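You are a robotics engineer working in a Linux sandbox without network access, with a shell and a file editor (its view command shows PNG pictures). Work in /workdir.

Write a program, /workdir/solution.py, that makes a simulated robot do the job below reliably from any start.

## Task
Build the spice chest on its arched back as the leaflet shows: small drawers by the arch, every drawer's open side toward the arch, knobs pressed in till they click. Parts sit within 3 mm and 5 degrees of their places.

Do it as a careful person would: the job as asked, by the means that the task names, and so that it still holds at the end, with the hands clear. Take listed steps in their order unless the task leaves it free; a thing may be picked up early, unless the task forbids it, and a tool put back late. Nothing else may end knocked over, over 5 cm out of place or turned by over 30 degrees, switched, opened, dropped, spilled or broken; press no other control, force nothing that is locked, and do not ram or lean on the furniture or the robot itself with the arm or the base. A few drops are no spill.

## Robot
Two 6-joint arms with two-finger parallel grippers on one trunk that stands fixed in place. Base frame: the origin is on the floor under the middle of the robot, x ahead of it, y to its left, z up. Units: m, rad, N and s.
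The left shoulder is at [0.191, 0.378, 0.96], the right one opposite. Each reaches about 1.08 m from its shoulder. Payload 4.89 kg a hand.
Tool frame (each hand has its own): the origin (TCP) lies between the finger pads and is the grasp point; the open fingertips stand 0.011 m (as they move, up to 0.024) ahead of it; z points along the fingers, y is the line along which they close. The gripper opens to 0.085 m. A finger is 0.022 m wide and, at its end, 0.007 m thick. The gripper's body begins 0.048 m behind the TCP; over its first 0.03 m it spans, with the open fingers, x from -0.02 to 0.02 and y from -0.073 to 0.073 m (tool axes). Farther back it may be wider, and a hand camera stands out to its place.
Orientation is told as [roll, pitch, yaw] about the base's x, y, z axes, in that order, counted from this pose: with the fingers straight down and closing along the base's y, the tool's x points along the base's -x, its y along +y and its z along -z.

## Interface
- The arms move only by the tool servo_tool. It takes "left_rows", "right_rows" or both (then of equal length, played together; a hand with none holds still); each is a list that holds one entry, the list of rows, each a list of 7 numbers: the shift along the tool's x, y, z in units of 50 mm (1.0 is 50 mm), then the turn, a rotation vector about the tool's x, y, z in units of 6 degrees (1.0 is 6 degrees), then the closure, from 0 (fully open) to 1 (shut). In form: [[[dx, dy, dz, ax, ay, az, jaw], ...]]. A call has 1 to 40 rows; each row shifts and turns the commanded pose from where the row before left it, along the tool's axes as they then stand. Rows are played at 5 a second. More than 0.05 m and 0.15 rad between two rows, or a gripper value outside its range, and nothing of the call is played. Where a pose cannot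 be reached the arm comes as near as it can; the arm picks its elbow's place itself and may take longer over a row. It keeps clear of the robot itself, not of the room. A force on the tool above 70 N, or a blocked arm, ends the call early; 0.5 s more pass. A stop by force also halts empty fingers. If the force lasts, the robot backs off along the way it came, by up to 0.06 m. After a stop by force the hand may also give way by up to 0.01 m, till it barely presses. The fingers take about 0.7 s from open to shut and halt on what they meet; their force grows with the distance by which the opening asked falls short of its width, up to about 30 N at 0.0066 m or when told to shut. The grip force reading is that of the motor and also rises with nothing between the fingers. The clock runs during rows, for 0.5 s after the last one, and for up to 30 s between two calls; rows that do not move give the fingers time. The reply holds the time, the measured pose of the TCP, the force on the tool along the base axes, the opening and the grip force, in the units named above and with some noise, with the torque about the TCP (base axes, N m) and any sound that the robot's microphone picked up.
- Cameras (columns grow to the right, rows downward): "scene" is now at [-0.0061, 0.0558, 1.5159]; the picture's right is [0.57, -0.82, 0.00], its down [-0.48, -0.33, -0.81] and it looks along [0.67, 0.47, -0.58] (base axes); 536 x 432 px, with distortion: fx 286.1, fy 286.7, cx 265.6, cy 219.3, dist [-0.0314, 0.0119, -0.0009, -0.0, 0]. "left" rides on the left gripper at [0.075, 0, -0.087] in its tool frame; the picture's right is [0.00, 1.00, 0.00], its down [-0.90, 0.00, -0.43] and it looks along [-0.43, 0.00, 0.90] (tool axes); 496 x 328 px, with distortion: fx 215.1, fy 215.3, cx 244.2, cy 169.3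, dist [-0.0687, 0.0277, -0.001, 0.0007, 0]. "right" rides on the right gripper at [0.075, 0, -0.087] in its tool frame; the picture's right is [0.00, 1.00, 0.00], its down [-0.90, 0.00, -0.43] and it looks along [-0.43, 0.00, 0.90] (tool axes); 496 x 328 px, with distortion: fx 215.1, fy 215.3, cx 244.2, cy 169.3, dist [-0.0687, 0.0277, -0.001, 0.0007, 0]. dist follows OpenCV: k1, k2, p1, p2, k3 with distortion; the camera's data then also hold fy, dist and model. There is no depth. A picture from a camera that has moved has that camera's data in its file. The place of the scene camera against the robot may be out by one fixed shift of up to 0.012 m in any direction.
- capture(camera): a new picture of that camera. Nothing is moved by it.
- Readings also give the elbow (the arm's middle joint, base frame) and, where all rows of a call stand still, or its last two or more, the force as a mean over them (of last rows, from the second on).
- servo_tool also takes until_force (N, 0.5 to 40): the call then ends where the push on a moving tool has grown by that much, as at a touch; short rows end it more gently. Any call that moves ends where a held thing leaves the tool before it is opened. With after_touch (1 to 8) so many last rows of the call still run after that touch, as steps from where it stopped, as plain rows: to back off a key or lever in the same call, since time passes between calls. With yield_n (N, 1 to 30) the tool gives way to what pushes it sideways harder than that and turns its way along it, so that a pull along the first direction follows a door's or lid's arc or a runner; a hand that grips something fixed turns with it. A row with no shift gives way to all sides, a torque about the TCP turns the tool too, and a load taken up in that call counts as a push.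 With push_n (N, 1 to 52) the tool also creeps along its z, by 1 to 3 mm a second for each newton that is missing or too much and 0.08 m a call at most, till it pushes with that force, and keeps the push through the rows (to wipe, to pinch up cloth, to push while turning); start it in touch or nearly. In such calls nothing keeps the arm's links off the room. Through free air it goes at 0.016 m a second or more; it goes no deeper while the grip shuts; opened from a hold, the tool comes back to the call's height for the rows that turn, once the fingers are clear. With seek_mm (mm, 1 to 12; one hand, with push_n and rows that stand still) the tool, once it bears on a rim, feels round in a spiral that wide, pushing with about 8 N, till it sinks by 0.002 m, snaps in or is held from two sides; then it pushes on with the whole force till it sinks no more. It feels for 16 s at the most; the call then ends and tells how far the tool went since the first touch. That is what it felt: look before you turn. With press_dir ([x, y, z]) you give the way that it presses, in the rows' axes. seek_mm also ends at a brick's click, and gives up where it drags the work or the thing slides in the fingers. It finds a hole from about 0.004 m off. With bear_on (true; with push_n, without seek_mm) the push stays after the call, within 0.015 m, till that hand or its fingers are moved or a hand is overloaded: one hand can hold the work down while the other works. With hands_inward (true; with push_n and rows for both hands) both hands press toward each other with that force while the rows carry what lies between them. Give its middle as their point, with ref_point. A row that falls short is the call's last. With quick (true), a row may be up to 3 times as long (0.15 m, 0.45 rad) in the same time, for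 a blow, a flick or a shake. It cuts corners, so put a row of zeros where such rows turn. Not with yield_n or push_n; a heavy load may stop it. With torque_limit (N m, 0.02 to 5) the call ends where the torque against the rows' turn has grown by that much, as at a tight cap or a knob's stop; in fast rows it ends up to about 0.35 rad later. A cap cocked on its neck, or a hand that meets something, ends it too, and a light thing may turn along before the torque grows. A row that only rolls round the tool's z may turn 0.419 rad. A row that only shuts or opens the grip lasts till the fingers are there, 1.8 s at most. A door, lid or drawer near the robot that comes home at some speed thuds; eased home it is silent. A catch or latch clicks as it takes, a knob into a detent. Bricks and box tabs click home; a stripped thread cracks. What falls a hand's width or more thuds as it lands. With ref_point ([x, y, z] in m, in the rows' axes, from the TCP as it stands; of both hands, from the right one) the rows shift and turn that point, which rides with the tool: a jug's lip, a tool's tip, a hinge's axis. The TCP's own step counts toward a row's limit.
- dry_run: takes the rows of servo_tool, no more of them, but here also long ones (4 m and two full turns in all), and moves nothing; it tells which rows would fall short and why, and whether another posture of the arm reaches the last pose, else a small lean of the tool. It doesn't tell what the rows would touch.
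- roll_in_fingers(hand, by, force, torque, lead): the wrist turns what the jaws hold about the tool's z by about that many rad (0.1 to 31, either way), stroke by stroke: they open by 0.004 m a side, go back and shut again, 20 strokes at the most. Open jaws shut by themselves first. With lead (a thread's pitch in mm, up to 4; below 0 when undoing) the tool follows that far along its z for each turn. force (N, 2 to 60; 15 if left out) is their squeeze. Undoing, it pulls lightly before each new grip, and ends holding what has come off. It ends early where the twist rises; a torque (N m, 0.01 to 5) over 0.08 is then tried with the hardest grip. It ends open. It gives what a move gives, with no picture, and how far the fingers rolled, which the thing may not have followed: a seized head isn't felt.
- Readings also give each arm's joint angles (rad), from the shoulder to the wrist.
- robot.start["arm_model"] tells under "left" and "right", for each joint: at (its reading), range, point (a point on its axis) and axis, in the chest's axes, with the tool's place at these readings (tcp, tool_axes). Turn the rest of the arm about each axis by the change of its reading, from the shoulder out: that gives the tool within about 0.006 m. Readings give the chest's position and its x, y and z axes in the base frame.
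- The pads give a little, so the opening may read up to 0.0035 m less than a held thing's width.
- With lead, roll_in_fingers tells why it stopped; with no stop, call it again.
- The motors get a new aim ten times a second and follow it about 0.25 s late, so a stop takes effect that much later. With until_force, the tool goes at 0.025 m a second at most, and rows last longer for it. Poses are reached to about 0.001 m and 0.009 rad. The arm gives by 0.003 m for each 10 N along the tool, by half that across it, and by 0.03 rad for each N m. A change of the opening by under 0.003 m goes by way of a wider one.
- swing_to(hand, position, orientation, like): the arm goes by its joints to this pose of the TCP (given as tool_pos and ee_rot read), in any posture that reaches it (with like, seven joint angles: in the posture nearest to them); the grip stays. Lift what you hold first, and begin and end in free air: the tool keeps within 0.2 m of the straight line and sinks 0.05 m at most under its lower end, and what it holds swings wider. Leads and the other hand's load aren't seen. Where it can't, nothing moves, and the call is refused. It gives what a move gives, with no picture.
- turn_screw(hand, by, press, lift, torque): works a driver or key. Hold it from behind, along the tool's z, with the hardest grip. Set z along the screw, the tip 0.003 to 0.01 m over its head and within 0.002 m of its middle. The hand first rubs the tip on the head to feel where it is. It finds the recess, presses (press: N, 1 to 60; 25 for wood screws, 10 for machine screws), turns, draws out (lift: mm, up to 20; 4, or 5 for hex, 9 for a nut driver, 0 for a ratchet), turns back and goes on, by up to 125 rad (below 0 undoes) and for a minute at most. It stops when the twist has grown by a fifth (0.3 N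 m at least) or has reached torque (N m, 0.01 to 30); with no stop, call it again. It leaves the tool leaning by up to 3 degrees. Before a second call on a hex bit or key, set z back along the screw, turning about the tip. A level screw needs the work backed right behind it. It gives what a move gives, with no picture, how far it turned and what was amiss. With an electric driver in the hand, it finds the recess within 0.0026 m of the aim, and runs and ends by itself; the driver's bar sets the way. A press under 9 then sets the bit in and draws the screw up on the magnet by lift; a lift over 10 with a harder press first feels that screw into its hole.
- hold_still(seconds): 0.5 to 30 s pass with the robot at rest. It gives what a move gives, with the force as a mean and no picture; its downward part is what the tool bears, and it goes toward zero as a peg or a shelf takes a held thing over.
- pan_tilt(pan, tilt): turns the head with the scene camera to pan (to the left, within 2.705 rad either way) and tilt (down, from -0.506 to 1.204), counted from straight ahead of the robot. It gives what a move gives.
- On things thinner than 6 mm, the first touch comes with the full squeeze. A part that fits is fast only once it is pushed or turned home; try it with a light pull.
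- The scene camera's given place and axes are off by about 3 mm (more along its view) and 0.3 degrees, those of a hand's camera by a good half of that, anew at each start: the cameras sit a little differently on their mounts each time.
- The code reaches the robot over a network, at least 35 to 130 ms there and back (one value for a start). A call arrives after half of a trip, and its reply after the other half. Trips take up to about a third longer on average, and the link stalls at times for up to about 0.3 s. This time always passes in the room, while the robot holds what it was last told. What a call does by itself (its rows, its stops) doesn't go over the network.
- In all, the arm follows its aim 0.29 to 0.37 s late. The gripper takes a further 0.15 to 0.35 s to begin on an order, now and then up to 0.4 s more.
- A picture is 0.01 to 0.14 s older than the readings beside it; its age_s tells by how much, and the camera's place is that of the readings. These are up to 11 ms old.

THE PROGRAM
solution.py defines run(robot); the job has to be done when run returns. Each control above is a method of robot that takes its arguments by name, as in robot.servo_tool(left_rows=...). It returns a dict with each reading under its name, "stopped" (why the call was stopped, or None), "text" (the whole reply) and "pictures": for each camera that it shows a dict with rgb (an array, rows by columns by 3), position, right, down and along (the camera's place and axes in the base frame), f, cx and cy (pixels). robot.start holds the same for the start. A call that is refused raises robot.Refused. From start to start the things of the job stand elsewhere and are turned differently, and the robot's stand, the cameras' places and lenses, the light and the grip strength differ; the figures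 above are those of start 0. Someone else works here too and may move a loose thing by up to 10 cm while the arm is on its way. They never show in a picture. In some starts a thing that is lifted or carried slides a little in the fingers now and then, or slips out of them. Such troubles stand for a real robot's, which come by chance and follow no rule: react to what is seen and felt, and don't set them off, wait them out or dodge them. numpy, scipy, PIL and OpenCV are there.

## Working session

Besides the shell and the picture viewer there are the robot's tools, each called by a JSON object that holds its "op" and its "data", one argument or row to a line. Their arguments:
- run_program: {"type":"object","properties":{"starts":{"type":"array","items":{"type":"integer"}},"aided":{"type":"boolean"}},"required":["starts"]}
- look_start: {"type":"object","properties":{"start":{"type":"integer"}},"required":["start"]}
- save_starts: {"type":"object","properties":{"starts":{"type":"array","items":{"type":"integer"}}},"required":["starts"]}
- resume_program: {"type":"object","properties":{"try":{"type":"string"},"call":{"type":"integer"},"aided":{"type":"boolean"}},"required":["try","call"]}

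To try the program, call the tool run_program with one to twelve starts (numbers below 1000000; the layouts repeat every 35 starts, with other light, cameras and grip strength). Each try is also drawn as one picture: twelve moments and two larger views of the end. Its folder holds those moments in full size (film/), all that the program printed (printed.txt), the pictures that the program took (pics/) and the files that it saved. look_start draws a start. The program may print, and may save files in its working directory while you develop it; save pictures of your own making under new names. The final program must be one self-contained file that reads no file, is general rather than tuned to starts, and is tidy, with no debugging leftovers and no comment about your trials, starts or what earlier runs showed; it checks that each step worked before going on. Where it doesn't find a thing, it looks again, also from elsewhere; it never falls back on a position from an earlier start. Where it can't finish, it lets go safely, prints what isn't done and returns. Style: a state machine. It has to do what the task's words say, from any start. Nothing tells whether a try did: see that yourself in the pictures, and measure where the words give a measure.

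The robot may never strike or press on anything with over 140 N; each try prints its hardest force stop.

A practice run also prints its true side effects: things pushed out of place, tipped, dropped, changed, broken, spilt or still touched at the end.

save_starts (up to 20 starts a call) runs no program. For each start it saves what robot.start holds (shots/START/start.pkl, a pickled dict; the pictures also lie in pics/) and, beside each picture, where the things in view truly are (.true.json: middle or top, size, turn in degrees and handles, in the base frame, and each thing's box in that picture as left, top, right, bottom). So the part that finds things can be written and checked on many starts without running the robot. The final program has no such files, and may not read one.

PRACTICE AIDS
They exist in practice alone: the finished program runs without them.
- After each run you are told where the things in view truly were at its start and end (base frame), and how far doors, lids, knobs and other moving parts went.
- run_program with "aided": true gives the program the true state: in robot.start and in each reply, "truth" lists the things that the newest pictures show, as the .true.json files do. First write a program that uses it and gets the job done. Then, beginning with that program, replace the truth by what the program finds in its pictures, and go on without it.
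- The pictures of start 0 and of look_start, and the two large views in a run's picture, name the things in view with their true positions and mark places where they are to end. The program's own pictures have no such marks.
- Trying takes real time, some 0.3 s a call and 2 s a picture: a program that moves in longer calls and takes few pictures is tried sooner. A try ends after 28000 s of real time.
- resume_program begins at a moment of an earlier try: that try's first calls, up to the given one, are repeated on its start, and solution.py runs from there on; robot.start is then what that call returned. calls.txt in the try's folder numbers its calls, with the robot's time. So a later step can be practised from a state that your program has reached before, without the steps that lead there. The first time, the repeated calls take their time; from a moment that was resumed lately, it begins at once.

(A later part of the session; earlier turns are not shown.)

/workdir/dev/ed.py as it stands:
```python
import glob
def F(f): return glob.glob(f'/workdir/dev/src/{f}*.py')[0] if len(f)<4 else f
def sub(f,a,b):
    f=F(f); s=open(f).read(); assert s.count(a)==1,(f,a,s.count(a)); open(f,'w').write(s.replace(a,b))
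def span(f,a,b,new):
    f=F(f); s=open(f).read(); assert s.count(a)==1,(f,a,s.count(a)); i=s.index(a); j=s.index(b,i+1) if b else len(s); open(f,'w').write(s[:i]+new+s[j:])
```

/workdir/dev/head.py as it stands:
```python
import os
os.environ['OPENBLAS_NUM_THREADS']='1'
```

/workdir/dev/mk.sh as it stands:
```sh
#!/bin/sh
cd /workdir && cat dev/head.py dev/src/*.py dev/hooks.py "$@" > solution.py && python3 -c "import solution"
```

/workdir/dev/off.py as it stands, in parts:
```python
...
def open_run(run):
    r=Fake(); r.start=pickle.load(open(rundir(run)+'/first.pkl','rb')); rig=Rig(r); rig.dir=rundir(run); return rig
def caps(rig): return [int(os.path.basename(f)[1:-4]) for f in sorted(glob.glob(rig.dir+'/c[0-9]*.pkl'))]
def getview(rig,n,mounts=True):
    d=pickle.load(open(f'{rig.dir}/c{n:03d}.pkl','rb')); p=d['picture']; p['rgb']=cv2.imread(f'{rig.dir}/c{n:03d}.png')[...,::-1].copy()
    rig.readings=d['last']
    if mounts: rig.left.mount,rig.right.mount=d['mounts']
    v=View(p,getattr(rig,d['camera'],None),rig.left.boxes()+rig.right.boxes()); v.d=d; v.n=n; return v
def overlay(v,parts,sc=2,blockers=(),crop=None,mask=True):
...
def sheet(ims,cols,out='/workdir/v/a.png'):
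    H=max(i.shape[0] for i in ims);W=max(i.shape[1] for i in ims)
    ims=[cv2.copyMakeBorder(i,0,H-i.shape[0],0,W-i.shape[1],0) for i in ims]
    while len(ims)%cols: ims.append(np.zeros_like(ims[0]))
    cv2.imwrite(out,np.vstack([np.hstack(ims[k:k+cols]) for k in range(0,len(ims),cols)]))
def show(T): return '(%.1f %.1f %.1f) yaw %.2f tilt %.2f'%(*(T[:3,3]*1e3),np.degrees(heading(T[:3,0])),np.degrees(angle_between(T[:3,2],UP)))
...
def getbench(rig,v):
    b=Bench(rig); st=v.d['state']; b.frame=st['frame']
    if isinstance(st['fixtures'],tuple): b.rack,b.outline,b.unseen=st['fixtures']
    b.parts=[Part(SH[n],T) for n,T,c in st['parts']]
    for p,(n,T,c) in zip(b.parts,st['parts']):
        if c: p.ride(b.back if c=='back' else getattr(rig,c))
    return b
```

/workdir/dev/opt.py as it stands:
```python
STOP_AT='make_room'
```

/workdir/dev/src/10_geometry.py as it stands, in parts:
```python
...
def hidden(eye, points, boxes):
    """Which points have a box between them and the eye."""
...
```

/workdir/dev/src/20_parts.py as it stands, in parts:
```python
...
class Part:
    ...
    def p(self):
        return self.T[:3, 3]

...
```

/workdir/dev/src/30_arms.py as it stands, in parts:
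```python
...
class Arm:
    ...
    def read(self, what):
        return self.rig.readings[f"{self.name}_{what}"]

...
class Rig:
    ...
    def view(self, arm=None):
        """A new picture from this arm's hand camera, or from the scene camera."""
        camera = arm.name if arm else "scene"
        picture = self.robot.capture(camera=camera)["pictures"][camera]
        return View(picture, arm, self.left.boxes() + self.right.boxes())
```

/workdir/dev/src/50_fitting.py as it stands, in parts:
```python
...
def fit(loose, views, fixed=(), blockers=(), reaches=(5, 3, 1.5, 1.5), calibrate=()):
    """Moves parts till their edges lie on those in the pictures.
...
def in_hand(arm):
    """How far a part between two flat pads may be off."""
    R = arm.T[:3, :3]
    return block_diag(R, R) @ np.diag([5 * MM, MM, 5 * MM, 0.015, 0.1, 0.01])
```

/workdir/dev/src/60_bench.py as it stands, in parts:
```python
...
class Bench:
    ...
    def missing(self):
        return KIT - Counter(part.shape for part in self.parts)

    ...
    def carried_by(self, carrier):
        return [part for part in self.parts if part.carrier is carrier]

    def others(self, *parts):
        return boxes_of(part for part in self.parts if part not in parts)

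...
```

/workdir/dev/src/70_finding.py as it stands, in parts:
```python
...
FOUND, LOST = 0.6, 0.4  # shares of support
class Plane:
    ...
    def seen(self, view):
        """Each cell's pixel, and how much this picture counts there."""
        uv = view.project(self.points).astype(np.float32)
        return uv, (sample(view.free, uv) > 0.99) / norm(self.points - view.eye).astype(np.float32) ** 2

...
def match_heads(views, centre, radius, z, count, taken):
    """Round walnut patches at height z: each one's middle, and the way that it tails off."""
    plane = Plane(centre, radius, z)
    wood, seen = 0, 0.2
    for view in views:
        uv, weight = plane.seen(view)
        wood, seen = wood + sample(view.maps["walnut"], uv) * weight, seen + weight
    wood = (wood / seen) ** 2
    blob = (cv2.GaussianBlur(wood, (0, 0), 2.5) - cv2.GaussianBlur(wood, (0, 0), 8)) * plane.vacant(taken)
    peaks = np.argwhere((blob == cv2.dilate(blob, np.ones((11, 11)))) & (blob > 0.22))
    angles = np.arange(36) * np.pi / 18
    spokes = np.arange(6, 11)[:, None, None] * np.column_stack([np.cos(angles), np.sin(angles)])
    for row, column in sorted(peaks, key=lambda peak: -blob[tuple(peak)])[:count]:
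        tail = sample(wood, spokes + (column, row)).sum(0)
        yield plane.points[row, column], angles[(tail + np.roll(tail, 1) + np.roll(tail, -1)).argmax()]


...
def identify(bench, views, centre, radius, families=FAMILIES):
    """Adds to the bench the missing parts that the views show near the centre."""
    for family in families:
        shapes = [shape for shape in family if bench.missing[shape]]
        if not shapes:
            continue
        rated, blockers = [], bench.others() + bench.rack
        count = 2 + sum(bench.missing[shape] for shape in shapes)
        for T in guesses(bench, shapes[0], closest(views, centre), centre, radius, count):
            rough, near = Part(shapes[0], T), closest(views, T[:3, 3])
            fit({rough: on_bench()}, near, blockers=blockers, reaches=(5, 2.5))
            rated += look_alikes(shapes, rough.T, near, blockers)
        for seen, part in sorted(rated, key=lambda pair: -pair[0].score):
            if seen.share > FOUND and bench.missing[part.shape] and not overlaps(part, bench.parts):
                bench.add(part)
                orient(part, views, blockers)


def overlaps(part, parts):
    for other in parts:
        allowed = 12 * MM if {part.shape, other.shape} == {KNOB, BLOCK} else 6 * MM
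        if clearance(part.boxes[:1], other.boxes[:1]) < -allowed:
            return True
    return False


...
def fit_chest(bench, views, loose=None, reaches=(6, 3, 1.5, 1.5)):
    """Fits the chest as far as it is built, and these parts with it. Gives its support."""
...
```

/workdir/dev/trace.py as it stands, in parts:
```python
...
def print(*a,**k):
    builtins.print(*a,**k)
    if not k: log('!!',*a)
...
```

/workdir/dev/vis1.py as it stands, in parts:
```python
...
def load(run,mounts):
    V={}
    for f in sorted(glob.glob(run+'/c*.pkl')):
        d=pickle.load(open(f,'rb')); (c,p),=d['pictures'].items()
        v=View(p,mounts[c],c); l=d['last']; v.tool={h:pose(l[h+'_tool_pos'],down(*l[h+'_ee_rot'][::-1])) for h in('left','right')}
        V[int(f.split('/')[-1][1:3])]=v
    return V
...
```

View /workdir/v/a.png

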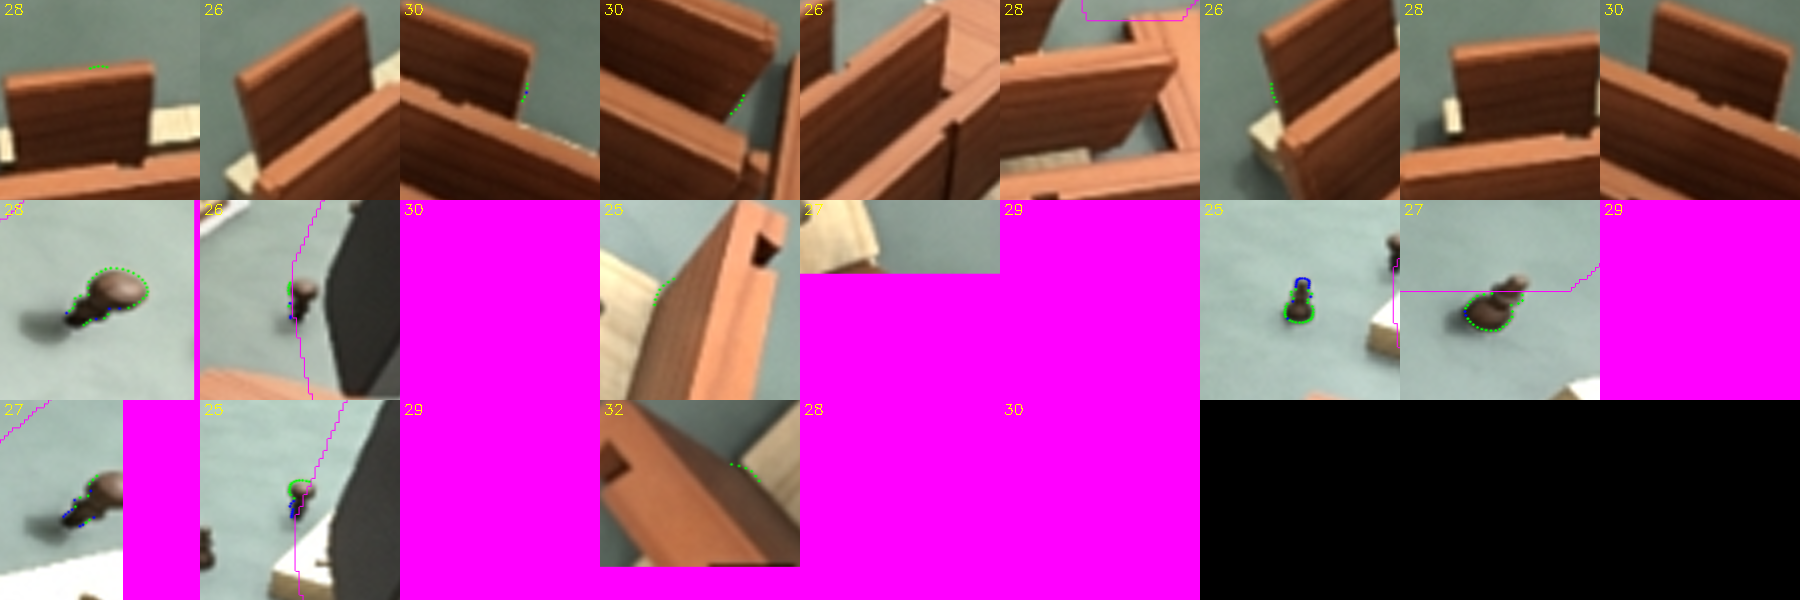

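```bash
cd /workdir && python3 - <<'E'
exec(open('dev/ed.py').read())
sub('70','''    angles = np.arange(36) * np.pi / 18
''','''    peaks = peaks[np.any([~hidden(view.eye, plane.points[tuple(peaks.T)], taken) for view in views], 0)]
    angles = np.arange(36) * np.pi / 18
''')
sub('70','''            if seen.share > FOUND and bench.missing[part.shape] and not overlaps(part, bench.parts):
''','''            if seen.share > FOUND and seen.score > 10 and bench.missing[part.shape] and not overlaps(part, bench.parts):
''')
E
echo "" > dev/opt.py; dev/mk.sh dev/trace.py && echo ok
```

```text
ok
```

{"op": "run_program", "data": {
  "starts": [10,14,3],
  "aided": true
}}

```text
start 10: the program ran to its end; ended at 752 s after 487 calls; force stops 0; side effects: none; picture: runs/015_start10/film.png
truly, at the start (base frame, m): arched chest back middle [0.813, 0.072, 0.75], turned -82.0 degrees; chest side middle [0.705, 0.312, 0.781], turned -180.0 degrees; chest side middle [0.75, 0.312, 0.781], turned -180.0 degrees; plain dovetailed board middle [0.795, 0.312, 0.781], turned -90.0 degrees; grooved dovetailed board middle [0.84, 0.312, 0.781], turned -90.0 degrees; chest shelf board middle [0.885, 0.312, 0.781], turned -90.0 degrees; chest divider middle [0.93, 0.357, 0.781], turned 0.0 degrees; chest divider middle [0.93, 0.267, 0.781], turned 0.0 degrees; wide spice drawer middle [0.697, -0.217, 0.775], turned -90.0 degrees; small spice drawer middle [0.807, -0.145, 0.775], turned -84.0 degrees; small spice drawer middle [0.795, -0.282, 0.775], turned -53.0 degrees; small spice drawer middle [0.83, -0.377, 0.775], turned -146.0 degrees; walnut drawer knob middle [0.962, -0.15, 0.755], turned -73.0 degrees; walnut drawer knob middle [0.886, -0.142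, 0.767], turned -91.0 degrees; walnut drawer knob middle [0.964, -0.237, 0.755], turned -76.0 degrees; walnut drawer knob middle [0.958, -0.362, 0.755], turned 157.0 degrees
truly, at the end (base frame, m): arched chest back middle [0.771, 0.059, 0.75], turned -61.0 degrees; chest side middle [0.721, -0.036, 0.784], turned 95.0 degrees; chest side middle [0.702, 0.164, 0.783], turned -85.0 degrees; plain dovetailed board middle [0.649, 0.058, 0.783], turned -85.0 degrees; grooved dovetailed board middle [0.773, 0.069, 0.784], turned -84.0 degrees; chest shelf board middle [0.711, 0.064, 0.784], turned -85.0 degrees; chest divider middle [0.96, 0.355, 0.757], turned 180.0 degrees; chest divider middle [0.917, 0.129, 0.775], turned 0.0 degrees; wide spice drawer middle [0.697, -0.217, 0.775], turned -90.0 degrees; small spice drawer middle [0.807, -0.145, 0.775], turned -84.0 degrees; small spice drawer middle [0.795, -0.282, 0.775], turned -53.0 degrees; small spice drawer middle [0.83, -0.377, 0.775], turned -146.0 degrees; walnut drawer knob middle [0.962, -0.15, 0.755], turned -73.0 degrees; walnut drawer knob middle [0.917, -0.151, 0.767], turned -140.0 degrees; walnut drawer knob middle [0.964, -0.237, 0.755], turned -76.0 degrees; walnut drawer knob middle [0.958, -0.362, 0.755], turned 157.0 degrees
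carry: the left arm was stopped on its way
slide_home: the chest is not where it was
set_down: the left arm was stopped on its way
align: the chest is not where it was
align: the chest is not where it was
pick: the divider is no longer where it was
pick: the divider is no longer where it was
choose: there is no way to grip the divider
Not done: 2 x divider, 3 x small drawer, 1 x wide drawer, 4 x knob

start 14: the program ran to its end; ended at 813 s after 557 calls; force stops 0; side effects: none; picture: runs/015_start14/film.png
truly, at the start (base frame, m): arched chest back middle [0.787, 0.048, 0.75], turned 179.0 degrees; chest side middle [0.655, 0.262, 0.781], turned -180.0 degrees; chest side middle [0.7, 0.262, 0.781], turned -180.0 degrees; plain dovetailed board middle [0.745, 0.262, 0.781], turned -90.0 degrees; grooved dovetailed board middle [0.79, 0.262, 0.781], turned -90.0 degrees; chest shelf board middle [0.835, 0.262, 0.781], turned -90.0 degrees; chest divider middle [0.88, 0.307, 0.781], turned 0.0 degrees; chest divider middle [0.88, 0.217, 0.781], turned 0.0 degrees; wide spice drawer middle [0.652, -0.319, 0.775], turned -104.0 degrees; small spice drawer middle [0.65, -0.117, 0.775], turned -67.0 degrees; small spice drawer middle [0.778, -0.191, 0.775], turned 90.0 degrees; small spice drawer middle [0.753, -0.377, 0.775], turned -161.0 degrees; walnut drawer knob middle [0.887, -0.134, 0.755], turned 149.0 degrees; walnut drawer knob middle [0.884, -0.24, 0.748], turned 112.0 degrees; walnut drawer knob middle [0.891, -0.321, 0.748], turned 20.0 degrees; walnut drawer knob middle [0.928, -0.33, 0.755], turned -17.0 degrees
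truly, at the end (base frame, m): arched chest back middle [0.755, 0.03, 0.75], turned 179.0 degrees; chest side middle [0.656, 0.049, 0.784], turned -1.0 degrees; chest side middle [0.856, 0.044, 0.784], turned 179.0 degrees; plain dovetailed board middle [0.757, 0.109, 0.784], turned 179.0 degrees; grooved dovetailed board middle [0.754, -0.015, 0.784], turned 179.0 degrees; chest shelf board middle [0.756, 0.047, 0.784], turned 178.0 degrees; chest divider middle [0.787, 0.015, 0.784], turned -1.0 degrees; chest divider middle [0.722, 0.017, 0.784], turned -1.0 degrees; wide spice drawer middle [0.756, 0.077, 0.784], turned 179.0 degrees; small spice drawer middle [0.82, 0.015, 0.784], turned 178.0 degrees; small spice drawer middle [0.754, 0.015, 0.784], turned 179.0 degrees; small spice drawer middle [0.691, 0.019, 0.784], turned 179.0 degrees; walnut drawer knob middle [0.82, 0.015, 0.824], turned 140.0 degrees; walnut drawer knob middle [0.884, -0.24, 0.748], turned 112.0 degrees; walnut drawer knob middle [0.891, -0.321, 0.748], turned 20.0 degrees; walnut drawer knob middle [0.691, 0.019, 0.824], turned -21.0 degrees
enter: the side does not find its way in
enter: the side does not find its way in
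align: it is not clear which side of the drawer is open
choose: there is no way to grip the knob
choose: there is no way to grip the knob
choose: there is no way to grip the knob
choose: there is no way to grip the knob
choose: there is no way to grip the knob
choose: there is no way to grip the knob
choose: there is no way to grip the knob
choose: there is no way to grip the knob
Not done: 2 x knob

start 3: the program ran to its end; ended at 631 s after 414 calls; force stops 0; side effects: sc drawer4 is still touched; picture: runs/015_start3/film.png
truly, at the start (base frame, m): arched chest back middle [0.888, 0.063, 0.75], turned -3.0 degrees; chest side middle [0.705, 0.312, 0.781], turned -180.0 degrees; chest side middle [0.75, 0.312, 0.781], turned -180.0 degrees; plain dovetailed board middle [0.795, 0.312, 0.781], turned -90.0 degrees; grooved dovetailed board middle [0.84, 0.312, 0.781], turned -90.0 degrees; chest shelf board middle [0.885, 0.312, 0.781], turned -90.0 degrees; chest divider middle [0.93, 0.357, 0.781], turned 0.0 degrees; chest divider middle [0.93, 0.267, 0.781], turned 0.0 degrees; wide spice drawer middle [0.702, -0.193, 0.775], turned -96.0 degrees; small spice drawer middle [0.703, 0.006, 0.775], turned -81.0 degrees; small spice drawer middle [0.821, -0.192, 0.775], turned 177.0 degrees; small spice drawer middle [0.802, -0.338, 0.775], turned 152.0 degrees; walnut drawer knob middle [0.965, -0.111, 0.755], turned 159.0 degrees; walnut drawer knob middle [0.977, -0.16, 0.755], turned -118.0 degrees; walnut drawer knob middle [0.865, -0.27, 0.755], turned 96.0 degrees; walnut drawer knob middle [0.938, -0.348, 0.755], turned -9.0 degrees
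truly, at the end (base frame, m): arched chest back middle [0.766, 0.076, 0.75], turned -4.0 degrees; chest side middle [0.864, 0.052, 0.784], turned 176.0 degrees; chest side middle [0.665, 0.066, 0.784], turned -4.0 degrees; plain dovetailed board middle [0.76, -0.003, 0.784], turned -4.0 degrees; grooved dovetailed board middle [0.768, 0.121, 0.784], turned -4.0 degrees; chest shelf board middle [0.764, 0.058, 0.784], turned -4.0 degrees; chest divider middle [0.734, 0.092, 0.784], turned -4.0 degrees; chest divider middle [0.799, 0.086, 0.784], turned -4.0 degrees; wide spice drawer middle [0.702, -0.193, 0.775], turned -96.0 degrees; small spice drawer middle [0.701, 0.093, 0.784], turned -4.0 degrees; small spice drawer middle [0.821, -0.192, 0.775], turned 177.0 degrees; small spice drawer middle [0.552, -0.314, 0.994], turned -168.0 degrees; walnut drawer knob middle [0.965, -0.111, 0.755], turned 159.0 degrees; walnut drawer knob middle [0.977, -0.16, 0.755], turned -118.0 degrees; walnut drawer knob middle [0.865, -0.27, 0.755], turned 96.0 degrees; walnut drawer knob middle [0.938, -0.348, 0.755], turned -9.0 degrees
enter: the side does not find its way in
carry: the right arm was stopped on its way
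align: it is not clear which side of the drawer is open
align: it is not clear which side of the drawer is open
align: it is not clear which side of the drawer is open
align: it is not clear which side of the drawer is open
align: it is not clear which side of the drawer is open
align: it is not clear which side of the drawer is open
align: it is not clear which side of the drawer is open
align: it is not clear which side of the drawer is open
Not done: 2 x small drawer, 1 x wide drawer, 4 x knob
```

```bash
cd /workdir; grep -v '^  #' runs/015_start10/log.txt | grep -v 'chest sup' | sed -n '22,140p' | cut -c1-190
```

```text
   found small drawer (830.5 -377.1 773.8) yaw 33.27 tilt 0.06
   orient flip True 0.55
   found knob (957.8 -362.4 755.9) yaw 69.22 tilt 0.00
>> choose side cpu4
>> make_room side cpu4
>> draw_near side cpu4
   grasped arched back left tilt 0.00 (795.7 69.9 748.9) yaw -82.62 tilt 0.12 w 0.0681
>> choose side cpu4
>> make_room side cpu4
>> choose side cpu4
>> pick side cpu4
   grasped side left tilt 0.00 (705.1 312.2 780.7) yaw 89.99 tilt 0.12 w 0.0122
>> carry side cpu4
   h [-0.8 -0.2 29.4]mm [-1 6 -1]mrad
>> align side cpu4
   h [-0.5 -0.0 29.4]mm [-3 5 2]mrad
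   at [-1.1 -0.2 29.6]mm [2 11 -1]mrad slid [-0.9 -0.3 0.7]mm [4 6 -1]mrad chest (736.7 54.0 748.8) yaw -82.26 tilt sup 0.86 216
>> enter side cpu4
   h [0.3 -0.1 11.0]mm [1 -3 -3]mrad
   h [0.3 0.2 16.0]mm [2 -3 -3]mrad
   at [-0.1 0.2 16.1]mm [6 -3 -3]mrad slid [-0.8 -0.2 0.8]mm [8 6 0]mrad chest (737.1 54.2 748.8) yaw -82.22 tilt sup 0.86 216
   h [0.6 0.5 11.0]mm [-2 -3 -3]mrad
   h [0.4 0.7 16.8]mm [-2 -3 -3]mrad
   at [-0.4 0.0 16.9]mm [-6 -3 -6]mrad slid [-0.8 -0.3 0.8]mm [4 6 1]mrad chest (737.5 54.8 748.8) yaw -82.06 tilt sup 0.87 216
   h [-0.6 -0.9 10.9]mm [6 3 -1]mrad
   h [-0.8 -1.4 16.8]mm [-3 4 -3]mrad
   at [-0.2 -0.4 16.7]mm [1 4 -1]mrad slid [-0.8 -0.1 0.8]mm [8 6 0]mrad chest (737.2 53.9 748.8) yaw -82.15 tilt sup 0.88 215
   h [0.8 0.1 11.3]mm [1 -4 -0]mrad
   h [0.5 -0.3 16.9]mm [1 -4 -0]mrad
   at [-0.2 -0.2 16.7]mm [0 -5 -4]mrad slid [-0.8 -0.2 0.7]mm [8 5 0]mrad chest (737.6 53.8 748.9) yaw -81.93 tilt sup 0.86 215
   h [-0.5 -0.0 5.2]mm [0 3 2]mrad
>> slide_home side cpu5
   h [-0.2 0.1 -0.1]mm [0 3 2]mrad
>> check side cpu5
   sits [-0.2 -0.2 0.0]mm [1 2 4]mrad sup 0.83 322
>> choose side cpu5
>> pick side cpu5
   grasped side left tilt 0.00 (749.8 311.5 781.0) yaw 89.90 tilt 0.06 w 0.012
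>> carry side cpu5
   h [-0.1 -0.8 26.9]mm [-2 2 1]mrad
>> align side cpu5
   h [0.0 -1.2 27.0]mm [-0 2 1]mrad
   at [0.3 -1.8 27.0]mm [-6 0 -2]mrad slid [0.5 0.0 0.5]mm [-6 4 1]mrad chest (736.7 53.3 748.8) yaw -82.06 tilt sup 0.88 281
>> enter side cpu5
   h [0.8 0.2 12.6]mm [1 -8 -3]mrad
   h [0.8 -0.0 16.1]mm [1 -8 -3]mrad
   at [1.0 0.2 15.9]mm [2 -11 -2]mrad slid [0.4 0.0 0.4]mm [-5 0 0]mrad chest (736.7 53.6 748.8) yaw -82.12 tilt sup 0.89 280
   h [0.2 0.6 11.2]mm [-5 -1 -1]mrad
   h [0.3 1.5 16.8]mm [-5 -1 -1]mrad
   at [0.0 0.9 16.7]mm [-4 2 -4]mrad slid [0.3 -0.1 0.3]mm [-4 3 -2]mrad chest (736.7 53.0 748.8) yaw -82.10 tilt sup 0.89 284
   h [0.0 -1.2 4.2]mm [-6 2 -4]mrad
>> slide_home side cpu5
   h [-0.1 -0.9 0.0]mm [-6 -0 -4]mrad
>> check side cpu5
   sits [0.1 -0.4 -0.0]mm [-1 -1 -2]mrad sup 0.94 426
>> choose plain dovetailed board cpu6
>> pick plain dovetailed board cpu6
   grasped plain dovetailed board left tilt 0.00 (796.1 311.8 781.1) yaw 90.10 tilt 0.40 w 0.0119
>> carry plain dovetailed board cpu6
>> align plain dovetailed board cpu6
   at [-1.3 -0.1 87.4]mm [11 -2 -2]mrad slid [-0.4 0.0 -0.7]mm [6 -5 -1]mrad chest (736.5 53.8 748.7) yaw -82.17 tilt sup 0.85 169
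>> enter plain dovetailed board cpu6
   h [1.8 -0.2 61.4]mm [3 -1 -1]mrad
>> slide_home plain dovetailed board cpu6
   h [0.8 -0.9 0.4]mm [3 -0 -1]mrad
>> check plain dovetailed board cpu6
   sits [-0.2 -1.3 -0.5]mm [-9 -2 3]mrad sup 0.77 393
>> choose grooved dovetailed board cpu6
>> pick grooved dovetailed board cpu6
   grasped grooved dovetailed board left tilt 0.00 (839.6 311.8 779.4) yaw 90.01 tilt 0.13 w 0.012
>> carry grooved dovetailed board cpu6
>> align grooved dovetailed board cpu6
   at [-1.1 -1.5 87.8]mm [-11 0 -6]mrad slid [-0.3 -0.3 1.6]mm [-13 2 -1]mrad chest (736.9 54.2 748.7) yaw -82.34 tilt sup 0.90 230
>> enter grooved dovetailed board cpu6
   h [-0.0 -0.4 62.7]mm [0 0 3]mrad
>> slide_home grooved dovetailed board cpu6
   h [0.3 0.3 -0.2]mm [-2 0 3]mrad
>> check grooved dovetailed board cpu6
   sits [-0.4 0.9 -0.8]mm [12 2 -0]mrad sup 0.87 399
>> choose shelf cpu6
>> pick shelf cpu6
   grasped shelf left tilt 0.00 (884.7 310.4 781.1) yaw -89.93 tilt 0.12 w 0.0101
>> carry shelf cpu6
>> align shelf cpu7
   at [-0.3 1.0 84.5]mm [3 0 -7]mrad slid [-2.0 -0.3 -0.6]mm [1 3 -1]mrad chest (736.7 54.2 748.7) yaw -82.26 tilt sup 0.90 164
>> enter shelf cpu7
   h [0.1 -0.3 62.1]mm [1 1 2]mrad
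>> slide_home shelf cpu7
   h [1.0 -1.1 -0.4]mm [-6 -3 1]mrad
>> check shelf cpu7
   sits [0.3 -0.3 -0.0]mm [-6 1 2]mrad sup 0.96 283
>> choose divider cpu7
>> pick divider cpu7
   grasped divider left tilt 0.00 (930.0 356.4 779.6) yaw 89.99 tilt 0.40 w 0.0082
>> carry divider cpu7
!! carry: the left arm was stopped on its way
>> recover divider cpu7
>> choose divider cpu7
>> survey divider cpu7
>> choose divider cpu10
>> pick divider cpu10
   grasped divider left tilt 0.00 (930.2 264.7 780.6) yaw 90.41 tilt 0.29 w 0.008
>> carry divider cpu10
>> align divider cpu10
   at [1.3 -0.1 90.5]mm [8 -9 -3]mrad slid [2.4 -0.0 4.3]mm [8 -7 -4]mrad chest (735.3 54.0 748.7) yaw -82.30 tilt sup 0.90 95
>> enter divider cpu10
   h [1.5 -0.2 62.2]mm [1 3 -3]mrad
>> slide_home divider cpu10
   h [0.4 -0.8 4.0]mm [1 2 -3]mrad
   h [0.4 -0.8 4.0]mm [1 2 -3]mrad
   at [5.6 -0.2 11.7]mm [4 -216 1]mrad slid [7.5 0.2 12.3]mm [11 -225 -3]mrad chest (735.3 53.7 748.9) yaw -82.40 tilt sup 0.55 8
   h [-0.5 0.6 14.5]mm [-5 5 3]mrad
   h [-0.5 0.6 14.5]mm [-5 5 3]mrad
!! slide_home: the chest is not where it was
>> recover divider cpu10
>> replan divider cpu10
>> set_down divider cpu11
!! set_down: the left arm was stopped on its way
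>> recover divider cpu11
```

```bash
cd /workdir && awk '/pick divider/{f=1} f' runs/015_start10/log.txt | head -120 | cut -c1-210
```

```text
>> pick divider cpu7
  #192 t298.2 r382 Lx25 [0.9289,0.3568,0.88] [0.0,-0.002,-1.553] F[-0.2,-0.5,-0.6] w0.0497   
  #193 capture left
  #194 t299.6 r385 Lx3 [0.9299,0.3579,0.848] [-0.002,0.009,-1.571] F[-0.3,-0.7,-0.1] w0.026   
  #195 t301.9 r387 Lx8 [0.9299,0.3555,0.8094] [0.007,0.0,-1.571] F[0.1,0.0,0.1] w0.026 {'until_force': 8}  
  #196 t303.4 r389 Lx2 [0.9298,0.3555,0.8095] [0.007,0.0,-1.571] F[-0.05,-0.02,-0.17] w0.0082   
   grasped divider left tilt 0.00 (930.0 356.4 779.6) yaw 89.99 tilt 0.40 w 0.0082
  #197 t304.9 r391 Lx4 [0.9299,0.3554,0.8341] [0.007,0.0,-1.571] F[-0.9,0.6,-0.6] w0.0082   
>> carry divider cpu7
  #198 t306.9 r394 Lx16 [0.8998,0.3076,0.8979] [0.0,-0.002,-1.262] F[-0.3,0.1,-1.2] w0.0  stopped in row 7 (left hand): the held thing left the tool; the commanded pose is now the measured one 
!! carry: the left arm was stopped on its way
>> recover divider cpu7
  #199 t308.4 r395 Lx2 [0.9003,0.3076,0.8993] [0.002,0.0,-1.264] F[0.05,0.07,0.11] w0.01   
  #200 t310.3 r397 Lx6 [0.9006,0.3082,0.9529] [0.002,0.0,-1.264] F[0.8,0.3,-0.1] w0.01   
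>> choose divider cpu7
>> survey divider cpu7
  #201 t312.3 r398 Lx6 [0.86,0.3503,0.9265] [-0.002,-0.429,-0.829] F[-0.3,0.4,0.3] w0.0852   
  #202 capture left
  #203 t314.5 r401 Lx7 [0.8996,0.3089,0.9355] [0.004,-0.082,-0.134] F[0.5,1.4,0.3] w0.0852   
  #204 capture left
  #205 t316.8 r404 Lx7 [0.8508,0.2772,0.9255] [-0.002,-0.426,0.569] F[-0.3,0.2,-0.9] w0.0852   
  #206 capture left
  #207 t320.1 r408 Lx12 [0.7797,0.3622,0.9267] [-0.002,-0.428,-0.833] F[1.1,1.0,0.7] w0.0852   
  #208 capture left
  #209 t322.3 r411 Lx7 [0.8175,0.3202,0.9353] [0.005,-0.078,-0.131] F[0.2,0.1,-0.2] w0.0852   
  #210 capture left
  #211 t324.5 r414 Lx7 [0.7687,0.289,0.9254] [-0.007,-0.423,0.571] F[-0.7,-0.5,-0.9] w0.0852   
  #212 capture left
  #213 t326.8 r417 Rx7 [0.7326,-0.1106,0.9271] [0.002,-0.429,-0.319] F[0.6,0.3,-0.7] w0.0849   
  #214 capture right
  #215 t329.1 r421 Rx7 [0.7872,-0.1313,0.9337] [0.0,-0.077,0.381] F[0.4,-0.1,0.1] w0.0849   
  #216 capture right
  #217 t331.3 r425 Rx7 [0.7599,-0.181,0.9256] [-0.002,-0.426,1.074] F[0.6,-0.3,-1.0] w0.0849   
  #218 capture right
  #219 t335.3 r429 Rx14 [0.7392,-0.2988,0.925] [0.003,-0.426,-0.578] F[0.5,-0.1,-0.2] w0.0849   
  #220 capture right
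  #221 t337.5 r432 Rx7 [0.7869,-0.3303,0.9353] [-0.002,-0.079,0.127] F[0.6,0.6,-0.5] w0.0849   
  #222 capture right
  #223 t339.7 r436 Rx7 [0.7476,-0.3714,0.9261] [0.003,-0.428,0.819] F[-0.7,-0.3,0.3] w0.0849   
  #224 capture right
  #225 t343.1 r439 Rx12 [0.8957,-0.1846,0.9241] [-0.003,-0.426,-0.464] F[-0.6,-1.0,-0.2] w0.0849   
  #226 capture right
  #227 t345.3 r442 Rx7 [0.9216,-0.2169,0.9342] [-0.004,-0.23,0.231] F[-0.1,-0.1,0.5] w0.0849   
  #228 capture right
  #229 t347.5 r445 Rx7 [0.9142,-0.2556,0.926] [0.0,-0.433,0.934] F[0.6,0.3,0.6] w0.0849   
  #230 capture right
  #231 t351.3 r450 Lx14 [0.7947,0.1217,0.9246] [0.002,-0.42,-1.133] F[-0.1,0.0,0.0] w0.0852   
  #232 capture left
  #233 t353.6 r453 Lx7 [0.8162,0.0697,0.9353] [0.002,-0.086,-0.431] F[0.4,0.2,-0.3] w0.0852   
  #234 capture left
  #235 t356.0 r456 Lx8 [0.8178,0.0693,0.9348] [0.002,-0.071,0.518] F[-0.1,-0.6,0.2] w0.0852   
  #236 capture left
  #237 t359.6 r462 Rx13 [0.9009,-0.3452,0.9243] [0.0,-0.426,-0.653] F[-0.3,-0.8,0.2] w0.0849   
  #238 capture right
  #239 t361.8 r465 Rx7 [0.9461,-0.3815,0.9351] [0.002,-0.077,0.042] F[0.3,0.5,-0.7] w0.0849   
  #240 capture right
  #241 t364.0 r467 Rx7 [0.9056,-0.4181,0.9261] [-0.006,-0.428,0.752] F[-0.4,-0.5,-0.3] w0.0849   
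  #242 capture right
  #243 t367.0 r471 Lx10 [0.5575,0.3852,1.038] [-0.005,-0.007,-0.063] F[-0.7,0.4,-0.4] w0.0852   
  #244 t369.7 r473 Rx10 [0.8931,-0.0137,0.9272] [-0.002,-0.426,-0.285] F[0.6,-0.6,-0.7] w0.0849   
  #245 capture right
  #246 t371.9 r477 Rx7 [0.8944,-0.0532,0.9254] [-0.002,-0.433,0.412] F[-0.1,0.5,-0.7] w0.0849   
  #247 capture right
  #248 t374.2 r480 Rx7 [0.9218,-0.0835,0.925] [0.003,-0.431,1.115] F[0.5,-0.1,0.8] w0.0849   
  #249 capture right
  #250 t376.8 r483 Lx8 [0.6809,0.364,0.9249] [0.0,-0.426,-0.854] F[-0.4,0.2,-0.1] w0.0852   
  #251 capture left
  #252 t379.0 r487 Lx7 [0.7161,0.3201,0.9372] [-0.002,-0.089,-0.148] F[-0.3,0.5,0.0] w0.0852   
  #253 capture left
  #254 t381.2 r490 Lx7 [0.6683,0.2901,0.9253] [0.002,-0.424,0.544] F[-0.8,0.6,-0.3] w0.0852   
  #255 capture left
  #256 t384.6 r494 Lx12 [0.8989,0.3625,0.9229] [0.0,-0.426,-0.812] F[-0.1,0.1,0.2] w0.0852   
  #257 capture left
  #258 t386.8 r497 Lx7 [0.9359,0.3195,0.939] [-0.002,-0.075,-0.113] F[-1.2,0.3,-0.4] w0.0852   
  #259 capture left
  #260 t389.0 r500 Lx7 [0.8908,0.2882,0.9243] [-0.004,-0.431,0.586] F[0.8,0.6,0.7] w0.0852   
  #261 capture left
  #262 t393.2 r505 Rx16 [0.7765,-0.4673,0.9267] [-0.002,-0.429,-0.815] F[0.1,0.1,0.4] w0.0849   
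  #263 capture right
  #264 t395.4 r508 Rx7 [0.8152,-0.511,0.9346] [0.003,-0.075,-0.122] F[-1.3,-0.1,0.5] w0.0849   
  #265 capture right
  #266 t397.6 r511 Rx7 [0.7692,-0.5422,0.9258] [-0.007,-0.426,0.587] F[0.0,-0.5,0.4] w0.0849   
  #267 capture right
>> choose divider cpu10
>> pick divider cpu10
  #268 t400.4 r515 Lx9 [0.9306,0.2678,0.8796] [0.004,-0.007,1.553] F[-0.7,0.4,-0.2] w0.0505   
  #269 capture left
  #270 t401.8 r517 Lx3 [0.9301,0.2631,0.8475] [-0.003,0.0,1.569] F[-0.6,-0.3,0.2] w0.0265   
  #271 t404.1 r519 Lx8 [0.9303,0.2642,0.8113] [-0.003,0.0,1.578] F[-0.3,-1.0,-0.2] w0.0265 {'until_force': 8}  
  #272 t405.8 r521 Lx2 [0.9304,0.2642,0.8111] [0.005,0.0,1.578] F[-0.1,-0.09,0.01] w0.008   
   grasped divider left tilt 0.00 (930.2 264.7 780.6) yaw 90.41 tilt 0.29 w 0.008
  #273 t407.3 r523 Lx4 [0.9296,0.2649,0.8354] [0.005,0.0,1.578] F[-0.2,0.2,0.1] w0.008   
>> carry divider cpu10
  #274 t411.1 r529 Lx14 [0.7602,0.0899,0.901] [-0.002,0.0,0.134] F[-0.3,-1.0,0.4] w0.008   
  #275 t414.6 r533 Rx14 [0.7149,-0.0021,0.9429] [0.002,-0.93,1.1] F[-0.2,0.5,0.0] w0.0849   
>> align divider cpu10
  #276 capture left
  #277 capture right
   chest sup 0.78 1975
   at [1.3 -0.1 90.5]mm [8 -9 -3]mrad slid [2.4 -0.0 4.3]mm [8 -7 -4]mrad chest (735.3 54.0 748.7) yaw -82.30 tilt sup 0.90 95
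>> enter divider cpu10
  #278 t416.3 r537 Lx3 [0.7594,0.0903,0.8837] [-0.007,0.009,0.136] F[0.3,-0.7,0.1] w0.008   
  #279 t419.4 r544 Lx12 [0.7606,0.0904,0.8726] [-0.007,0.01,0.136] F[0.0,-0.4,-0.3] w0.008 {'until_force': 2.5}  
   h [1.5 -0.2 62.2]mm [1 3 -3]mrad
>> slide_home divider cpu10
  #280 t426.5 r564 Lx33 [0.7595,0.0896,0.8144] [-0.007,0.009,0.136] F[-0.4,-0.7,0.7] w0.008 {'until_force': 3.5} stopped in row 33 (left hand): the force on the tool changed by as much as was asked; the command
   h [0.4 -0.8 4.0]mm [1 2 -3]mrad
   h [0.4 -0.8 4.0]mm [1 2 -3]mrad
  #281 capture left
  #282 capture right
   chest sup 0.70 1328
   at [5.6 -0.2 11.7]mm [4 -216 1]mrad slid [7.5 0.2 12.3]mm [11 -225 -3]mrad chest (735.3 53.7 748.9) yaw -82.40 tilt sup 0.55 8
  #283 t428.4 r571 Lx4 [0.7581,0.0901,0.8216] [-0.012,0.225,0.134] F[-1.0,0.1,0.9] w0.008   
  #284 t429.9 r574 Lx10 [0.7576,0.0903,0.8183] [-0.016,0.23,0.136] F[-0.7,-0.3,-1.6] w0.008 {'until_force': 4.5} stopped in row 4 (left hand): the force on the tool changed by as much as was asked; the commande
   h [-0.5 0.6 14.5]mm [-5 5 3]mrad
   h [-0.5 0.6 14.5]mm [-5 5 3]mrad
  #285 capture left
  #286 capture right
   chest sup 0.36 1448
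!! slide_home: the chest is not where it was
```

```bash
cd /workdir && cat > dev/see.py <<'E'
# see.py run scale cols n1 n2 ... : overlay believed parts (state at next capture if n ends with +)
exec(open('/workdir/dev/off.py').read())
rig=open_run(sys.argv[1]); sc=float(sys.argv[2]); ims=[]; ns=caps(rig)
for a in sys.argv[4:]:
    n=int(a.rstrip('-')); v=getview(rig,n); b=getbench(rig,v)
    ims.append(overlay(v,[] if a.endswith('-') else b.parts,sc=sc,mask=not a.endswith('-')))
sheet(ims,int(sys.argv[3]))
E
python3 dev/see.py 015_start10 1.9 2 276 277 202- 204-
```

```text
(no output)
```

View /workdir/v/a.png

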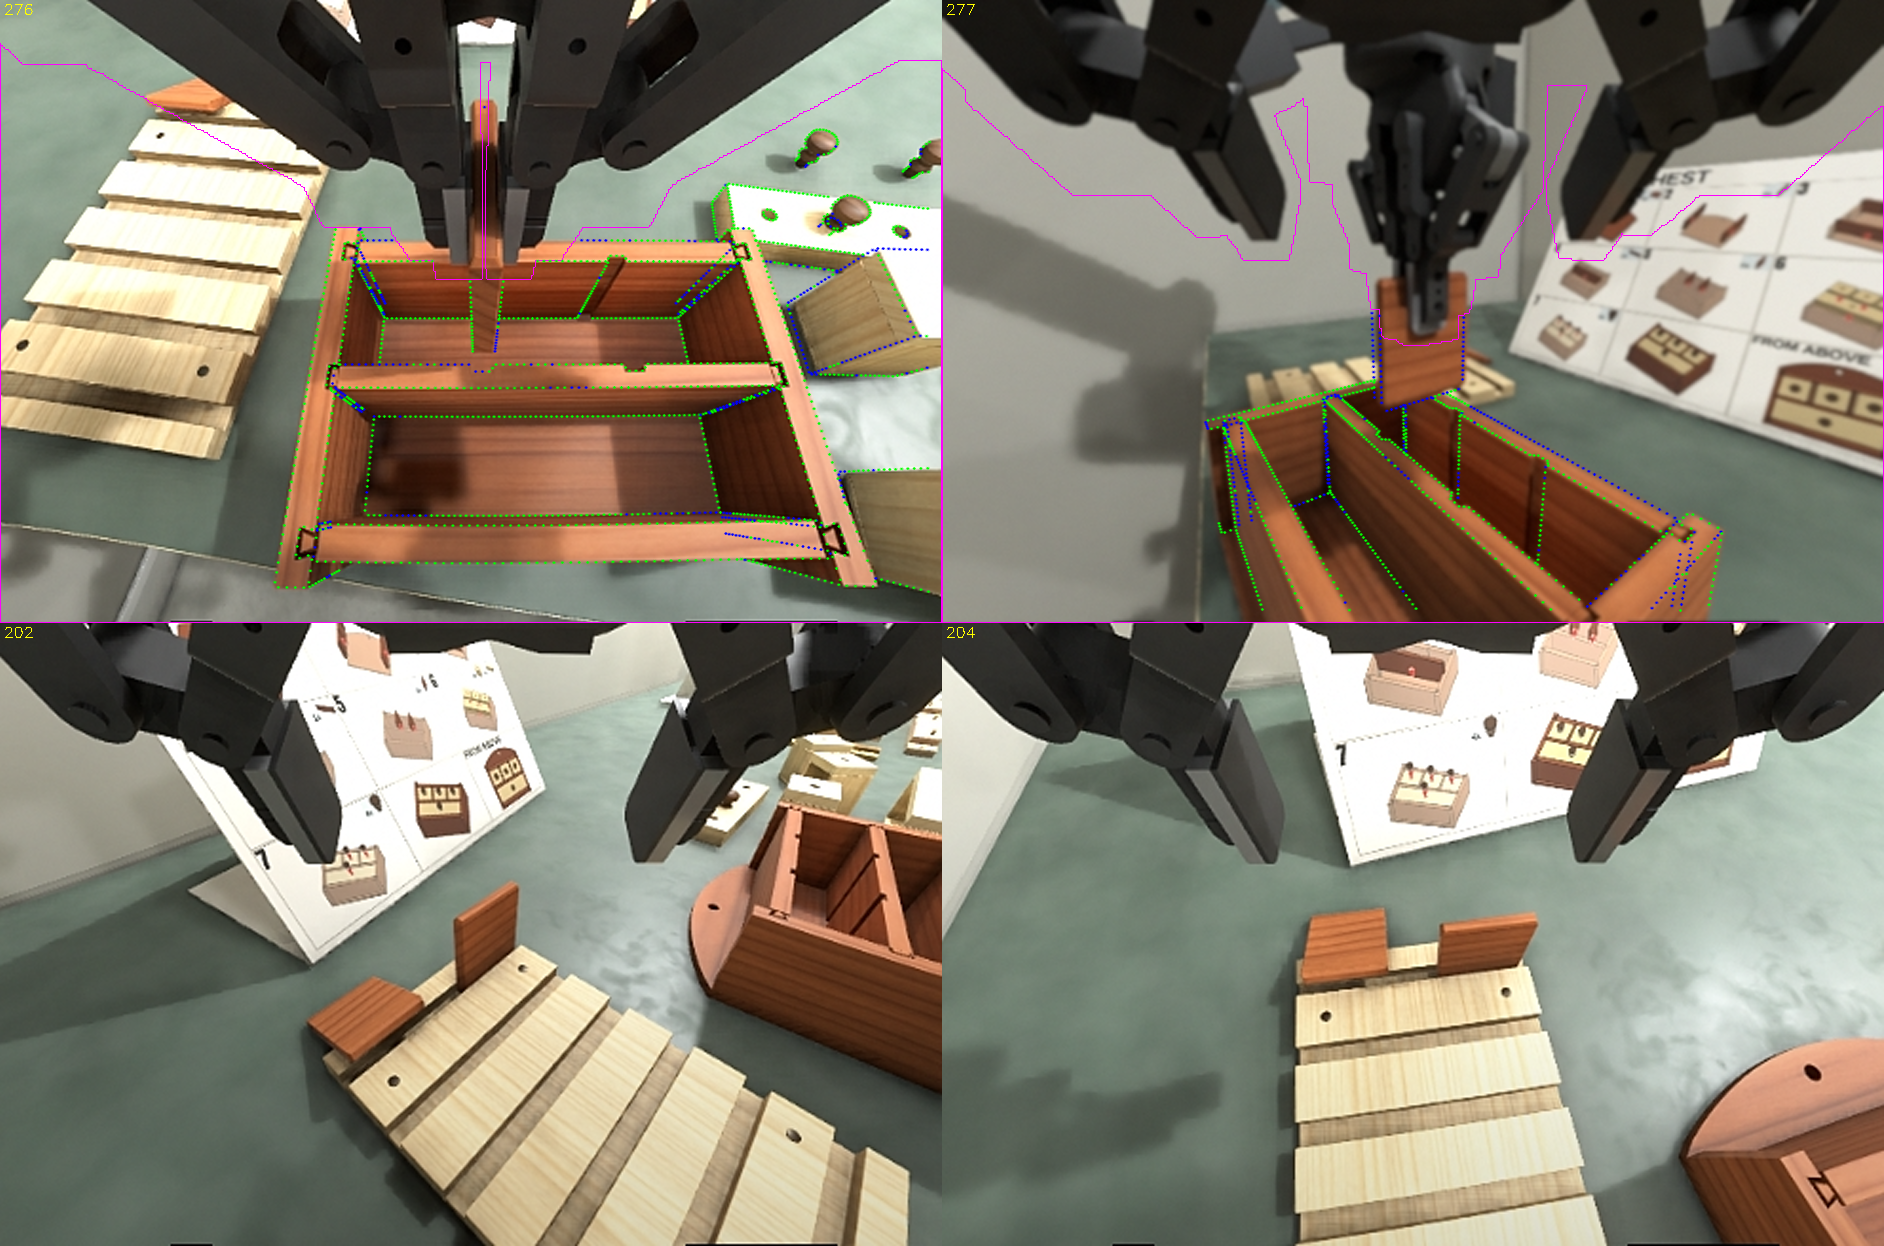

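```bash
cd /workdir && cat > dev/t.py <<'E'
exec(open('/workdir/dev/off.py').read())
rig=open_run('015_start10')
vs=[getview(rig,n) for n in (276,277)]
for n in (269,276,281,285):
  for t in pickle.load(open(f'{rig.dir}/c{n:03d}.pkl','rb'))['truth']:
    if 'divider' in t['name'] : print(n,{k:t[k] for k in('name','centre','yaw','tilt')})
b=getbench(rig,vs[-1]); p=b.carried_by(rig.left)[0]; print(show(p.T))
fit({p:in_hand(rig.left)},vs,blockers=b.others(p),reaches=(8,4,2)); print(show(p.T))
fit_chest(b,vs,{p:in_hand(rig.left)}); print(show(p.T))
sheet([overlay(v,b.parts,sc=6,crop=(p.p,800)) for v in vs],2)
E
python3 dev/t.py
```

```text
269 {'name': 'chest divider', 'centre': [0.96, 0.355, 0.757], 'yaw': 180.0, 'tilt': 114}
269 {'name': 'chest divider', 'centre': [0.93, 0.267, 0.781], 'yaw': 0.0, 'tilt': 0}
276 {'name': 'chest divider', 'centre': [0.96, 0.355, 0.757], 'yaw': 180.0, 'tilt': 114}
276 {'name': 'chest divider', 'centre': [0.763, 0.09, 0.871], 'yaw': -82.0, 'tilt': 0}
281 {'name': 'chest divider', 'centre': [0.96, 0.355, 0.757], 'yaw': 180.0, 'tilt': 114}
281 {'name': 'chest divider', 'centre': [0.762, 0.09, 0.784], 'yaw': -82.0, 'tilt': 1}
285 {'name': 'chest divider', 'centre': [0.754, 0.089, 0.788], 'yaw': -82.0, 'tilt': 11}
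(760.6 90.3 870.4) yaw 7.79 tilt 0.16
(762.7 90.6 873.7) yaw 7.60 tilt 0.53
(762.5 90.5 874.2) yaw 7.55 tilt 0.68
```

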